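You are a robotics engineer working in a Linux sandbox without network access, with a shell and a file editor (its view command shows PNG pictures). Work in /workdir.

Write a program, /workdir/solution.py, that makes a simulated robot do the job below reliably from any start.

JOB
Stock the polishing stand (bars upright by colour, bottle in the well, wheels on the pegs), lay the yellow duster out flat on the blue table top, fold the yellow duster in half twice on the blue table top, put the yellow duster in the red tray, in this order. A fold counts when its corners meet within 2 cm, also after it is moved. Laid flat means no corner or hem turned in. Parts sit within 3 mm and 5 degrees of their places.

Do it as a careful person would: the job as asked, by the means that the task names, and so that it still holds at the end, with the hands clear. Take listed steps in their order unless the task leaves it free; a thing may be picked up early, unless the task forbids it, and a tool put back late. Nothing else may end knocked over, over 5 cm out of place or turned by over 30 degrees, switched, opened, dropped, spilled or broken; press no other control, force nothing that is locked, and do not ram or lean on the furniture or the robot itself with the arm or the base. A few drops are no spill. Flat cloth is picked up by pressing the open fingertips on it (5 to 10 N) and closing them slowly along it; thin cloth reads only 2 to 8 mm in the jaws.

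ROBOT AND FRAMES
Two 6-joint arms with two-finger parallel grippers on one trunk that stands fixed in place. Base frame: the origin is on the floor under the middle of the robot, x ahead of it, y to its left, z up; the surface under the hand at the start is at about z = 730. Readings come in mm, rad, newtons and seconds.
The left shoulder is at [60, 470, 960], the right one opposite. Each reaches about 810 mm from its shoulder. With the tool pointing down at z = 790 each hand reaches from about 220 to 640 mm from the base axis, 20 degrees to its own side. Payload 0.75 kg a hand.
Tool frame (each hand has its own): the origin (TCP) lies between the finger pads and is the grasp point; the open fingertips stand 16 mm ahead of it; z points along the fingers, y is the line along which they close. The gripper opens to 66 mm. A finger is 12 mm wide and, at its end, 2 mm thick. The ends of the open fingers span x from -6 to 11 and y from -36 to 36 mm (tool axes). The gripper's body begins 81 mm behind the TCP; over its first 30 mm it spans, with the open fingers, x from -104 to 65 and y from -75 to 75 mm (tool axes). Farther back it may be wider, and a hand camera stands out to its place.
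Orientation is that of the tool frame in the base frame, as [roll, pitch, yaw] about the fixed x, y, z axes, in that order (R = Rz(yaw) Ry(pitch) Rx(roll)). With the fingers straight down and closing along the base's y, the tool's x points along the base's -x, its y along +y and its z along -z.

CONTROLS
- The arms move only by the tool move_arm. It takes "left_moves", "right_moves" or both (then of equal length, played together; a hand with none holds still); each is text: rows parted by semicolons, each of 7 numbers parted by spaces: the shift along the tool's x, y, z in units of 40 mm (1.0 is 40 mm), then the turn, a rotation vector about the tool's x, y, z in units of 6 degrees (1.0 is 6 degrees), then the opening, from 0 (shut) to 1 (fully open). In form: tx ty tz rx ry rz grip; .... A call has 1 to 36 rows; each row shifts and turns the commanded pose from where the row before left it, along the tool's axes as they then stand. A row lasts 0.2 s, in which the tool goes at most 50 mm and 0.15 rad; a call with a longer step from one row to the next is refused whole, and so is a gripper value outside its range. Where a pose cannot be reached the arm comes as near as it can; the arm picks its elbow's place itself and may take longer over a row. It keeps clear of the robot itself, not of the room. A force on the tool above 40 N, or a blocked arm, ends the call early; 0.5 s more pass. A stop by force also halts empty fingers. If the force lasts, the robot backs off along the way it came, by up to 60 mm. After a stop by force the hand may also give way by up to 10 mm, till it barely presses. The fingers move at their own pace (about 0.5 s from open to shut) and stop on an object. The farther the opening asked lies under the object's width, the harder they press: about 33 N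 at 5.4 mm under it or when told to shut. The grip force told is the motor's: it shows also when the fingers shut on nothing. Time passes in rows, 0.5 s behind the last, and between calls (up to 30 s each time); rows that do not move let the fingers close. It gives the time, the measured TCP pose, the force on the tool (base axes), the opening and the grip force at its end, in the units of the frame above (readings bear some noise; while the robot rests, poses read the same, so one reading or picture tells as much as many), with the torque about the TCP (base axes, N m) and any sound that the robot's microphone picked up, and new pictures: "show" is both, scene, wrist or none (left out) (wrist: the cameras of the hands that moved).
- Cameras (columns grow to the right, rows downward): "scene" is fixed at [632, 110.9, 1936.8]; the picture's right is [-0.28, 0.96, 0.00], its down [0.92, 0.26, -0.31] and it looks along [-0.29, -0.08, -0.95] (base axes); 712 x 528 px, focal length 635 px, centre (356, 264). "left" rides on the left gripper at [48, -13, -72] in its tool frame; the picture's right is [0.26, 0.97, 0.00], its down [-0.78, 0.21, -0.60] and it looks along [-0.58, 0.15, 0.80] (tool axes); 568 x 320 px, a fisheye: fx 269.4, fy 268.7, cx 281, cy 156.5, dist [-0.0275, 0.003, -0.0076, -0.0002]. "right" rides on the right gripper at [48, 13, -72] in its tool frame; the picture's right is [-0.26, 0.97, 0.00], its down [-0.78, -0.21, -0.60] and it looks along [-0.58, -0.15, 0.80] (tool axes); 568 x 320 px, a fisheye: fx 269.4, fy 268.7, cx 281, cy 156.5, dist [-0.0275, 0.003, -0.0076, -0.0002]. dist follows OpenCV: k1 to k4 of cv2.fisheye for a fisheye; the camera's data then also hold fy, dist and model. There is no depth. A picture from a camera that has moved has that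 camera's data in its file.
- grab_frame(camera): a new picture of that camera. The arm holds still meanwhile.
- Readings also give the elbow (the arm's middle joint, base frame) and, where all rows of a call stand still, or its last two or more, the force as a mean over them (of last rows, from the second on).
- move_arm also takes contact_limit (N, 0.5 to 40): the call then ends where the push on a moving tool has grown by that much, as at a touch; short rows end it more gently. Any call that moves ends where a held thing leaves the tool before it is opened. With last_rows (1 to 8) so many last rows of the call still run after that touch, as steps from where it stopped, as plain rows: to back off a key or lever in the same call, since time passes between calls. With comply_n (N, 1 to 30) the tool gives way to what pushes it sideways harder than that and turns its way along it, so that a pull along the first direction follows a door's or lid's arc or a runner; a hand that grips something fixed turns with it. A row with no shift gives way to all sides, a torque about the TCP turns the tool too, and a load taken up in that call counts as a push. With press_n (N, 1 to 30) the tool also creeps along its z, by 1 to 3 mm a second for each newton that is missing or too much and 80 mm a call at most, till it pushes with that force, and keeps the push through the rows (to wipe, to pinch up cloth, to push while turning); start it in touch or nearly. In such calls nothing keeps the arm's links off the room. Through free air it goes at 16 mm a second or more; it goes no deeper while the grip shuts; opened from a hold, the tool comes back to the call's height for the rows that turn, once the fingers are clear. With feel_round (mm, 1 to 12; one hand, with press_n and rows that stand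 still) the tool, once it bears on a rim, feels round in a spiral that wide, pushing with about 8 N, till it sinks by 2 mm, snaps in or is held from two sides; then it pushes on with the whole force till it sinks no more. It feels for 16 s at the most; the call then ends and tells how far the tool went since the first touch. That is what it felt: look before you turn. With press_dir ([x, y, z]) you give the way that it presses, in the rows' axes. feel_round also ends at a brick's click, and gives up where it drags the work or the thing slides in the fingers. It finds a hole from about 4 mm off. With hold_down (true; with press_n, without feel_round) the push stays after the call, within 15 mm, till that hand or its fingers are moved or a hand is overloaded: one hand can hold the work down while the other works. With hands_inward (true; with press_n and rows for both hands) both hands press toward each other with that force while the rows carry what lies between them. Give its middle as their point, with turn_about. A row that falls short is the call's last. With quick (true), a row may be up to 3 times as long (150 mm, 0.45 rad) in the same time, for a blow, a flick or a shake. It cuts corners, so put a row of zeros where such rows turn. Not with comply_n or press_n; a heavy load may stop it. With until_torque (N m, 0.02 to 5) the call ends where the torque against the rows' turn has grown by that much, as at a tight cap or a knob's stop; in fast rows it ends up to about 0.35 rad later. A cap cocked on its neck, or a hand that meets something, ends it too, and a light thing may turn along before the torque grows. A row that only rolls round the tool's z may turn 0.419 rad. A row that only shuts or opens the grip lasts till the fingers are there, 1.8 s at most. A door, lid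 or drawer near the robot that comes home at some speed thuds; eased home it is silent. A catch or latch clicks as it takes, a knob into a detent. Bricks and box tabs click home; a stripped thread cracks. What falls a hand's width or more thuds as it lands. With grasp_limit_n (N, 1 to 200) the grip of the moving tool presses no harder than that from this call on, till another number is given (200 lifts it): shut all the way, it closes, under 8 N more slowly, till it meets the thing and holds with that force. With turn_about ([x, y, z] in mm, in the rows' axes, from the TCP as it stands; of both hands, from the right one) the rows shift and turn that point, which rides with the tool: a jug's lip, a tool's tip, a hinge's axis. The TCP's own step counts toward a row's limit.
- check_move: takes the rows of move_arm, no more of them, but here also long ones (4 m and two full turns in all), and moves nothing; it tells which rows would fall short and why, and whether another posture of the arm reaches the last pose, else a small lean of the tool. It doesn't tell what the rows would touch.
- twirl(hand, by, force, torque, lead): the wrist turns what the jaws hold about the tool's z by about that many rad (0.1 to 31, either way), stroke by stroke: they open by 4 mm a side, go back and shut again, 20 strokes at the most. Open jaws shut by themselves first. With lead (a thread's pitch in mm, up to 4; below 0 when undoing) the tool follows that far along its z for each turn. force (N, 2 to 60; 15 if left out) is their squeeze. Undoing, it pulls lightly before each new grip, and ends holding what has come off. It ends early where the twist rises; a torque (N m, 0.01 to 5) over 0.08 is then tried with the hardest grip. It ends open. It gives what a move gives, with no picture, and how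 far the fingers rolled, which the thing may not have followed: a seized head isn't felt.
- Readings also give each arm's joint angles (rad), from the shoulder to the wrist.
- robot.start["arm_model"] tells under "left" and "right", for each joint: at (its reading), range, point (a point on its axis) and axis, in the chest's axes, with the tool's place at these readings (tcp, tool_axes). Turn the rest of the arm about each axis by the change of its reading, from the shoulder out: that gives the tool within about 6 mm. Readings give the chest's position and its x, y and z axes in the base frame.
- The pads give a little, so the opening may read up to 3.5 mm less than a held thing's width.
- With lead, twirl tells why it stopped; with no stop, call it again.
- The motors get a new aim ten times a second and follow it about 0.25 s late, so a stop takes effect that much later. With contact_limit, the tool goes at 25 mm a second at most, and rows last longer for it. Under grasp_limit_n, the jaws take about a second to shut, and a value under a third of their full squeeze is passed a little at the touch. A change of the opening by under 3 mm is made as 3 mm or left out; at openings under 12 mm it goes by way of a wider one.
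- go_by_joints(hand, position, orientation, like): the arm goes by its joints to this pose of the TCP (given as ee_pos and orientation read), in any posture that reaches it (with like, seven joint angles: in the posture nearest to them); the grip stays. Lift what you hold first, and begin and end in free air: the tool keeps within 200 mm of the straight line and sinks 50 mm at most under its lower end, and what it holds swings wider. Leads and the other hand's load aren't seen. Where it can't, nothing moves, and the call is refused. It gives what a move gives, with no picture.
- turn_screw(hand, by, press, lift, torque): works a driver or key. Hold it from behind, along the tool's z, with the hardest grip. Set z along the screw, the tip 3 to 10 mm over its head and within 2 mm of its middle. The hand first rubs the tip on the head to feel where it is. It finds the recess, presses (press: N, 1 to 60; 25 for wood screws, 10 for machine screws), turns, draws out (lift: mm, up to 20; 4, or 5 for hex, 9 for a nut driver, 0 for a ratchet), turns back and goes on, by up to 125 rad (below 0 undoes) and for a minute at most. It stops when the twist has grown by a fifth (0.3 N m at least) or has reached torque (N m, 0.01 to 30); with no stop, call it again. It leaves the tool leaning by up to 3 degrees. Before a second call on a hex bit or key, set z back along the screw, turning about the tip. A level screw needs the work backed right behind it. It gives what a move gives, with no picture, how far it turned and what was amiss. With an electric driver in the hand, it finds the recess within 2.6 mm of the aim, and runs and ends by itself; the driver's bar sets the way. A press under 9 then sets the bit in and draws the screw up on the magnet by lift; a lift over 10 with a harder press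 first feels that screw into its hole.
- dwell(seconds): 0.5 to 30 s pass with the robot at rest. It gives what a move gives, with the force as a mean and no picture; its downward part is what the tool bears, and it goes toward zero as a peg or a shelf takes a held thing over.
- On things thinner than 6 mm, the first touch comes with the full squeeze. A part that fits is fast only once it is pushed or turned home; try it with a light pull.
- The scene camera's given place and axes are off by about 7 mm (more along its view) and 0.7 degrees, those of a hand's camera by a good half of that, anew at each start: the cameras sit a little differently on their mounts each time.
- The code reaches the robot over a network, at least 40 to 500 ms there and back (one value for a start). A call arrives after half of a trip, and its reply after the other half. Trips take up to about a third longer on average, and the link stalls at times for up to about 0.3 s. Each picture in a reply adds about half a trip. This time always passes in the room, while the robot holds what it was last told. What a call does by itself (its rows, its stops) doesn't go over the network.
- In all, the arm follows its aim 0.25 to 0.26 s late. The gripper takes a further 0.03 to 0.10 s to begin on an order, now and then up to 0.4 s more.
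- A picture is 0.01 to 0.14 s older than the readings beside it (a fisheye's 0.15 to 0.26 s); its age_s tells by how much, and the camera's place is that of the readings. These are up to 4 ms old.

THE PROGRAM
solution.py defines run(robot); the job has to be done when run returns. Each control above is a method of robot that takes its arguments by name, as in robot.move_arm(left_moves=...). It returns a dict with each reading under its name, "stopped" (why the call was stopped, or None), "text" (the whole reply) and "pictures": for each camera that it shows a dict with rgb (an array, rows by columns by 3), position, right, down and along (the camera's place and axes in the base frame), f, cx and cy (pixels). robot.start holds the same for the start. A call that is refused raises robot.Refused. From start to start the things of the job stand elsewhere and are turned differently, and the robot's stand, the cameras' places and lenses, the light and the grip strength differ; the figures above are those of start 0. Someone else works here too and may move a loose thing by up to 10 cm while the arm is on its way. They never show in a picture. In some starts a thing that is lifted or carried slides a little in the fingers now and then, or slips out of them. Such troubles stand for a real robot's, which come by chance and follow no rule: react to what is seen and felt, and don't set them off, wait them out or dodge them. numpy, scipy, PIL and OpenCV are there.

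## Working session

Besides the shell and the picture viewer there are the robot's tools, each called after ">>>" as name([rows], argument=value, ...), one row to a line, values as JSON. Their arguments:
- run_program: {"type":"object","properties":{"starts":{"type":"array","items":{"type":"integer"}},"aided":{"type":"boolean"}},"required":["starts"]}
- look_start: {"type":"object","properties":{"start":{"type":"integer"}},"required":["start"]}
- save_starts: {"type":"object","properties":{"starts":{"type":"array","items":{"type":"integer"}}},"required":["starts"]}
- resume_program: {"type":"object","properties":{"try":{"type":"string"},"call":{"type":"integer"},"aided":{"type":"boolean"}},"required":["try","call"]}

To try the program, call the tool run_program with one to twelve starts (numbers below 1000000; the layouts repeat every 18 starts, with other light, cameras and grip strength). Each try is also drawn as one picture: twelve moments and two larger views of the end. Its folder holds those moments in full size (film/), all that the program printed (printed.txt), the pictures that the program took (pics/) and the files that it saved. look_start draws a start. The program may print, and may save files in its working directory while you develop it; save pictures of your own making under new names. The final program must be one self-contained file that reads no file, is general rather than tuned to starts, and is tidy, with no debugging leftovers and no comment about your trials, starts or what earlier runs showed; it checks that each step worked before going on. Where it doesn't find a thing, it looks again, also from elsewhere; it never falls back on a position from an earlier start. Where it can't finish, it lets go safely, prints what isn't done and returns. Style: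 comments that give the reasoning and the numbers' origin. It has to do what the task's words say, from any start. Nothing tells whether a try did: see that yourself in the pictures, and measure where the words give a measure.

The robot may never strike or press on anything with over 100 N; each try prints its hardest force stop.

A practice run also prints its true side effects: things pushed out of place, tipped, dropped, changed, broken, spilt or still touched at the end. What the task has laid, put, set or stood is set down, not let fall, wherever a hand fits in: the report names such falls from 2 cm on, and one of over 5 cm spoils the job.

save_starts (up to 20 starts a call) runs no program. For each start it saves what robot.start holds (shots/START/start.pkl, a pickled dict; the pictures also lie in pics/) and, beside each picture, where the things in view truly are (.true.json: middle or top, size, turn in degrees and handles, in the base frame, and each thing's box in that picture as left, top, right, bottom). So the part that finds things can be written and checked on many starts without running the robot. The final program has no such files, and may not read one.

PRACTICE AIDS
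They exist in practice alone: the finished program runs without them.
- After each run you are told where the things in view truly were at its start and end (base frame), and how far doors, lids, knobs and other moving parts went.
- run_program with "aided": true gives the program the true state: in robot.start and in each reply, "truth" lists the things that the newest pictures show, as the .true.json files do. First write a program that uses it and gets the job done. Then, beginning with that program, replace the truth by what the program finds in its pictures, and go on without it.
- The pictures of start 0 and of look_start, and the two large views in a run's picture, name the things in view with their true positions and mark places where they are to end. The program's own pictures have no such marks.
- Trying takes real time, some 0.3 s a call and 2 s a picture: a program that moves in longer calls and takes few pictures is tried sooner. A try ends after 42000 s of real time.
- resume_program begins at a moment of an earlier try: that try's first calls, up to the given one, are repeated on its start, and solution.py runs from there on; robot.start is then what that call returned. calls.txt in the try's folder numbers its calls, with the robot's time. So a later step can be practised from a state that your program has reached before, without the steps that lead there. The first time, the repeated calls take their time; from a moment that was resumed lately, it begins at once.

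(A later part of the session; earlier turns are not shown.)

```bash
cd /workdir && python3 - <<'E'
s=open('src/80_fold.py').read()
s=s.replace(', shut=K["shut"])',')').replace('shut=5.0, ','deep=22, gape=20, lift=32, low=20, ')
s=s.replace('DOUBLE_LAY = [(95, 111), (61, 81), (28, 48), (3, 22), (0, 20)]','DOUBLE_LAY = np.array([(0.71, 0.83), (0.46, 0.61), (0.21, 0.36), (0.02, 0.17), (0, 0.15)])')
s=s.replace('def lay_double(self, apart, end, way, leans=None)','def lay_double(self, apart, hang, end, way, leans=None)')
s=s.replace('''        # While the hands pressed, their aims crept under the table top; so the first call ends too low.
        self.carry_both([at(here, 40), at(here, 80)], apart, 15, leans=leans)
''','')
s=s.replace('[at(here, 160), at(start, 160), at(start, 142)]','[at(here, 70), at(here, hang + 27), at(start, hang + 27), at(start, hang + 11)]').replace('in DOUBLE_LAY]','in hang * DOUBLE_LAY]')
s=s.replace('''        self.lay_double(apart, np.array(''','''        self.raise_ridge()
        self.lay_double(apart, HALF - 13, np.array(''')
s=s.replace('''        self.lead = K["way"] * X
''','''        self.raise_ridge()
        if K["spy"]: peek(self, "raised")  # dbg
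        for arm in self.right, self.left:
            self.hold_still({arm: K["gape"]}, 1)
            self.go(arm, arm.pose.raised(-K["deep"]), speed=12)
            self.hold_still({arm: 0}, 1)
            note("regrip", arm.width, tips(arm))
        self.check_hold(*self.arms)
        if K["spy"]: peek(self, "deep")  # dbg
        self.lead = K["way"] * X
''').replace('K["tension"], np.array','K["tension"], HALF - 13 - K["deep"], np.array')
s=s.replace('''    def lay_double(''','''    def raise_ridge(self):
        """Lift what both hands have pinched a little. Their aims have crept under the table top, so it takes two calls."""
        goals = {arm: arm.pose.raised(TABLE_Z + K["lift"] - tips(arm)[2]) for arm in self.arms}
        for _ in range(2):
            self.bear({arm: line(arm.pose, goal, 10) for arm, goal in goals.items()})

    def lay_double(''')
open('src/80_fold.py','w').write(s)
s=open('src/60_hands.py').read()
s=s.replace('together=False, shut=0.0)','together=False)').replace('.clip(shut)','').replace('{arm: shut for','{arm: 0 for')
open('src/60_hands.py','w').write(s)
s=open('dev/folds.py').read()
s=s.replace("w.look(w.left); w.look(w.right)","w.look(w.right)")
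open('dev/folds.py','w').write(s)
E
./b.sh main_k5; echo "tug(w,c,0,20); c=rel(w,'s'); ch(w,c,way=-1,wrist=True)" > dev/queue.txt
```

```text
(no output)
```

>>> resume_program(try="142_start89", call=359, aided=true)

```text
start 89: the program ran to its end; ended at 1144 s after 88 calls; force stops 0; side effects: none; picture: runs/152_start89/film.png
truly, at the start (base frame, mm): compound bar middle [407.0, -51.0, 766.0], turned -80.0 degrees; compound bar middle [421.0, -119.0, 766.0], turned -76.0 degrees; compound bar middle [377.0, 6.0, 766.0], turned -104.0 degrees; felt wheel middle [392.0, 130.0, 739.0], turned 67.0 degrees; felt wheel middle [311.0, -42.0, 739.0], turned -116.0 degrees; felt wheel middle [343.0, -187.0, 739.0], turned 129.0 degrees; polish bottle middle [435.0, -208.0, 770.0], turned -18.0 degrees; yellow duster middle [508.0, 230.0, 747.0], its own corners [[535.0, 212.0, 731.0], [530.0, 92.0, 731.0], [436.0, 222.0, 767.0], [556.0, 347.0, 731.0]], 30% lying open; blue table top top [492.0, 230.0, 730.0], turned 90.0 degrees; red tray top [450.0, 525.0, 734.0], turned 90.0 degrees; red tray middle [450.0, 525.0, 742.0], turned -90.0 degrees
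truly, at the end (base frame, mm): compound bar middle [561.0, 9.0, 774.0], turned -90.0 degrees; compound bar middle [562.0, -51.0, 774.0], turned -90.0 degrees; compound bar middle [562.0, -112.0, 774.0], turned -89.0 degrees; felt wheel middle [500.0, -79.0, 747.0], turned 28.0 degrees; felt wheel middle [500.0, 4.0, 747.0], turned -77.0 degrees; felt wheel middle [500.0, -164.0, 747.0], turned 98.0 degrees; polish bottle middle [561.0, -180.0, 778.0], turned -14.0 degrees; yellow duster middle [361.0, 139.0, 736.0], its own corners [[454.0, 87.0, 732.0], [424.0, 80.0, 755.0], [415.0, 61.0, 731.0], [436.0, 77.0, 731.0]], 28% lying open; blue table top top [492.0, 230.0, 730.0], turned 90.0 degrees; red tray top [450.0, 525.0, 734.0], turned 90.0 degrees; brown spares box left back ear middle [322.0, -645.0, 731.0], turned to 0.0 degrees (shut 90.0, open 0.0); brown spares box left lid wing middle [332.0, -535.0, 731.0], turned to 0.0 degrees (shut 90.0, open 0.0); brown spares box left side middle [322.0, -757.0, 731.0], turned to 0.0 degrees (shut 90.0, open 0.0); brown spares box back wall middle [428.0, -645.0, 731.0], turned to -0.0 degrees (shut 90.0, open 0.0); brown spares box lid middle [428.0, -538.0, 731.0], turned to 0.0 degrees (shut 90.0, open 0.0); brown spares box middle [428.0, -757.0, 731.0], turned 0.0 degrees
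truly, parts that move: brown spares box left back ear turns from 90 (shut) to 0 (open) degrees: 0 at the start, 0 to 0 on the way, 0 at the end; brown spares box left lid wing turns from 90 (shut) to 0 (open) degrees: 0 at the start, 0 to 0 on the way, 0 at the end; brown spares box left side turns from 90 (shut) to 0 (open) degrees: 0 at the start, 0 to 0 on the way, 0 at the end; brown spares box back wall turns from 90 (shut) to 0 (open) degrees: -0 at the start, -0 to -0 on the way, -0 at the end; brown spares box lid turns from 90 (shut) to 0 (open) degrees: 0 at the start, 0 to 0 on the way, 0 at the end
```

```bash
cd /workdir && dev/o.sh | tail -17; ns=$(grep -E '\] (held|raised|deep|hung|down) CL' runs/152_start89/out.txt | sed -E 's/^\[([0-9]+).*/\1/'); (cd dev; python3 t87.py 152_start89:$(echo $ns | tr ' ' ,) | sed 's/\.0//g; s/, /,/g'); python3 dev/raw.py 3 0.75 152_start89:$(for n in $ns; do echo $((n-1)); done | paste -sd,)
```

```text
[398 = f1 [[65,155,3],[59,143,21],[69,-146,6],[66,-142,1]] top 21 GAP [(22,13),(7,5)] [149. 300.] short 5 fill 0.993 -1 None
[413 = turned [[150,-62,3],[138,-57,20],[-149,-66,6],[-145,-64,1]] top 20 GAP [(21,13),(7,5)] [299. 145.] short 7 fill 0.997 3 None
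[422 pinched both 4.50 3.20
[422 apart 113.83 110.92
[424 held [[546,77,4],[532,84,22],[291,53,5],[293,56,1]] top 27.00
[424 jaws 4.50 3.20
[428 raised [[542,82,4],[528,88,21],[295,50,7],[295,54,1]] top 43.00
[428 jaws 4.30 2.90
[431 regrip 4.30 [410.6  79.1 737.8]
[434 regrip 3.40 [404.6 195.5 737.7]
[436 deep [[539,86,3],[521,90,22],[298,55,6],[295,59,1]] top 34.00
[436 jaws 3.40 4.30
[439 hung [[496,70,1],[546,74,8],[492,55,5],[496,64,2]] top 143.00
[439 jaws 3.40 4.30
[442 down [[455,88,2],[437,91,24],[415,62,1],[437,77,1]] top 51.00
[442 jaws 3.40 4.30
[447 = f2 [[89,-43,2],[59,-51,25],[50,-70,1],[71,-54,1]] top 32 GAP [47 47] [164. 147.] short 29 fill 0.972 -1 None
152_start89 424 [([406,193,3],[93,-1,7],4.5),([412,82,7],[93,-1,-35],3.2)] 27
152_start89 428 [([403,196,29],[94,0,7],4.3),([409,77,27],[93,-0,-35],2.9)] 43
152_start89 436 [([405,195,8],[94,-0,7],3.4),([411,79,8],[93,-0,-35],4.3)] 34
152_start89 439 [([513,191,116],[89,0,6],3.4),([512,75,120],[88,-14,-34],4.3)] 143
152_start89 442 [([325,194,26],[89,-1,6],3.4),([328,78,16],[89,-0,-34],4.3)] 51
```

View /workdir/v/a.png

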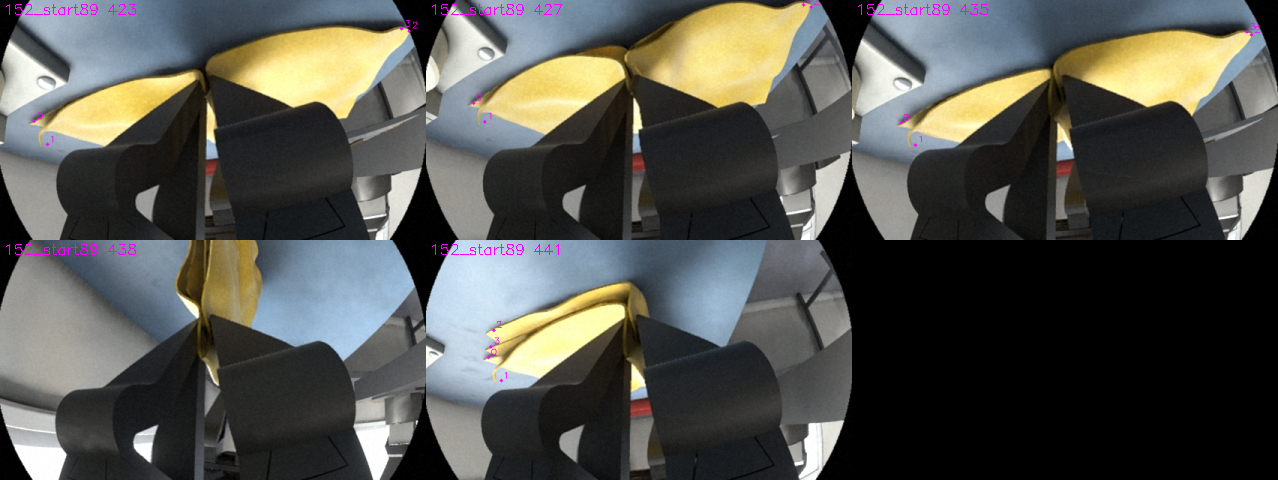

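```bash
cd /workdir; grep -l "def f2n" -r --include=*.py . | head -3; ls runs/129_start64 | head -5; for r in 126 127 128 129 130 131 132 133; do grep -E 'JOB|\] = ' runs/${r}_*/out.txt | grep -v '= start' | sed -E 's/ [0-9]+s [0-9]+w\]//; s/, /,/g; s/ short.*//' | cut -c1-170; done
```

```text
./dev/folds_old3.py
./runs/137_start64/solution.py
./runs/135_start64/solution.py
calls.txt
ck256.pkl
ck272.pkl
ck283.pkl
ck301.pkl
[271 JOB f2n(w,c,spy=True); c=rel(w,'f2n')
[286 = f2n [[72,-71,1],[66,-46,21],[63,-73,14],[71,-68,3]] top 26 GAP [33 27] [148. 149.]
[271 JOB f2n(w,c,far=10,R=134,over=6,spy=True); c=rel(w,'f2n')
[286 = f2n [[82,-61,1],[55,4,27],[44,-10,18],[81,-57,3]] top 30 GAP [75 70] [163. 131.]
[271 JOB f2n(w,c,far=30,R=138,over=8,dx=-4,speed=26,span=34,depth=8); c=rel(w,'f2n')
[283 = f2n [[75,-68,1],[52,-1,6],[23,2,3],[74,-63,3]] top 46 GAP [87 87] [152. 142.]
[255 JOB w.fold_across(c); c=rel(w,'f1'); f2n(w,c,over=4); c=rel(w,'f2n'); rehang(w,c,spy=True); c=rel(w,'re'); rehang(w,c); c=rel(w,'re')
[272 = f1 [[68,-147,1],[65,150,1],[69,153,2],[68,-143,3]] top 14 GAP [(5,5),(4,4)] [150. 297.]
[283 = f2n [[72,-70,1],[72,-51,20],[66,-72,11],[73,-66,2]] top 26 GAP [26 22] [148. 149.]
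[301 = re [[67,-15,1],[66,-60,13],[72,-91,1],[69,-19,2]] top 35 GAP [75 75] [147. 191.]
[317 = re [[37,7,1],[62,-79,14],[70,-109,1],[35,2,2]] top 48 GAP [116 116] [144. 223.]
[272 JOB f2o(w,c,far=48,R=136,lead=15,lean=12,elead=12,elean=8,epitch=-10,over=7,speed=22); c=rel(w,'f2o')
[283 = f2o [[65,-73,1],[86,-35,18],[66,-69,11],[65,-70,2]] top 28 GAP [46 43] [158. 150.]
[272 JOB f2o(w,c,span=32,depth=7,far=48,R=136,lead=15,lean=12,pitch=8,elead=10,elean=14,epitch=-2,over=9,speed=21); c=rel(w,'f2o')
[283 = f2o [[66,-73,1],[84,-42,18],[67,-72,10],[68,-70,1]] top 27 GAP [39 36] [155. 149.]
[272 JOB f2o(w,c,span=32,depth=7,far=38,R=134,lead=0,lean=5,pitch=0,elead=0,elean=15,epitch=5,over=9,speed=16); c=rel(w,'f2o')
[283 = f2o [[69,-70,1],[82,-41,21],[67,-73,11],[70,-67,1]] top 26 GAP [38 35] [153. 149.]
[255 JOB f12(w,c,spy=True); c=rel(w,'f12'); G(PEEK=True); report(w,'s',c,True); checkpoint(w)
[278 = f12 [[54,-43,1],[77,-55,31],[62,-68,1],[56,-41,2]] top 31 GAP [40 28] [159. 168.]
[278 = s [[54,-43,1],[77,-55,31],[62,-68,1],[56,-41,2]] top 31 GAP [40 28] [159. 168.]
```

```bash
cd /workdir && awk '/^def /{p=0} /^def f2(n|o)\(/{p=1} p' dev/folds_old3.py; python3 dev/tv.py 4 0.65 105,105 126_start64:286 129_start64:283 130_start64:283 132_start64:283
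```

```text
def f2n(w, cloth, span=40., depth=10., inset=12., R=132., far=35., over=0., dx=0., speed=16, spy=False, low=12, h0=90):
    arm, (middle, ahead, size) = w.left, cloth.frame(); left = left_of(ahead); h = angle_of(ahead) / DEG
    O, length = cloth.chord(middle - (size[0] / 2 - 25) * ahead, left, 12); O = O - (25 - depth) * ahead; L = length / 2 - inset
    w.pinch(arm, tips_at(at(O + L * left, 0), (h + h0) * DEG), span)
    if spy: peek(w, 'held')
    def S(a, r): return at(O + r * np.cos(a * DEG) * left + r * np.sin(a * DEG) * np.sin(far * DEG) * ahead, r * np.sin(a * DEG) * np.cos(far * DEG)), h + h0 - a, 5, 15 * a / 180
    w.bear({arm: hands_path(arm, [S(a, R) for a in (20, 45, 70, 90)], speed)})
    if spy: peek(w, 'apex')
    w.bear({arm: hands_path(arm, [S(a, R) for a in (115, 140, 162)] + [(at(O - (L + over) * left + dx * ahead, low), h + h0 - 180, 5, 15)], speed)})
    if spy: peek(w, 'down')
    w.let_go(arm); w.spine = O - depth * ahead, ahead
def f2o(w, cloth, span=40., depth=10., inset=10., spy=False, **k):
    arm, (middle, ahead, size) = w.left, cloth.frame(); left = left_of(ahead)
    O, length = cloth.chord(middle - (size[0] / 2 - 25) * ahead, left, 12); O = O - (25 - depth) * ahead; L = length / 2 - inset
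    w.pinch(arm, tips_at(at(O + L * left, 0), angle_of(left)), span)
    path = page_path(tips(arm), O, ahead, **k); note('room', min(arm.room(p) for p in path))
    for part in np.array_split(np.arange(len(path)), 3 if spy else 1):
        w.bear({arm: [path[i] for i in part]})
        if spy: peek(w, '')
    w.let_go(arm)
PAGE = dict(far=46, R=136, lead=20, lean=5, pitch=3, elead=10, elean=20, epitch=0, over=9, speed=20, tug=3)
```

View /workdir/v/a.png

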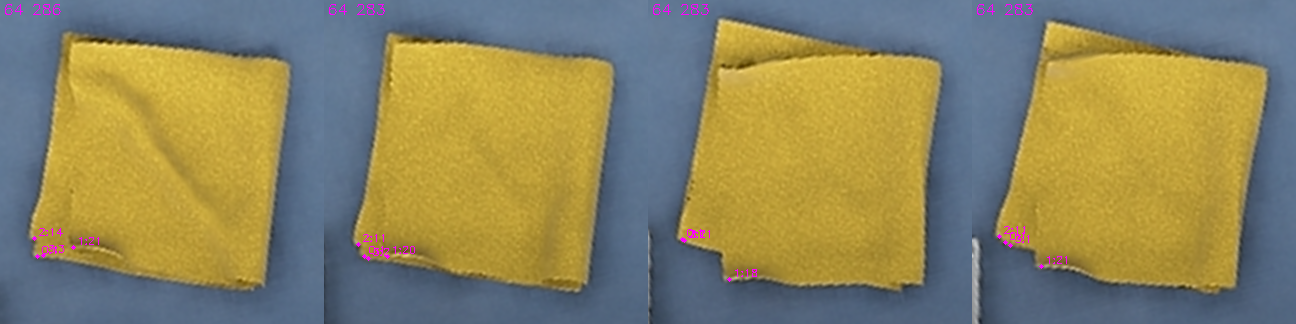

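```bash
cd /workdir && wc -l src/*.py dev/folds.py dev/folds_old3.py
```

```text
   103 src/00_head.py
   218 src/10_arm.py
   219 src/20_vision.py
   306 src/30_world.py
   218 src/40_parts.py
    78 src/45_room.py
   365 src/50_stock.py
   232 src/55_cloth.py
   264 src/60_hands.py
   330 src/70_duster.py
   198 src/80_fold.py
    35 src/90_job.py
    62 dev/folds.py
   319 dev/folds_old3.py
  2947 total
```

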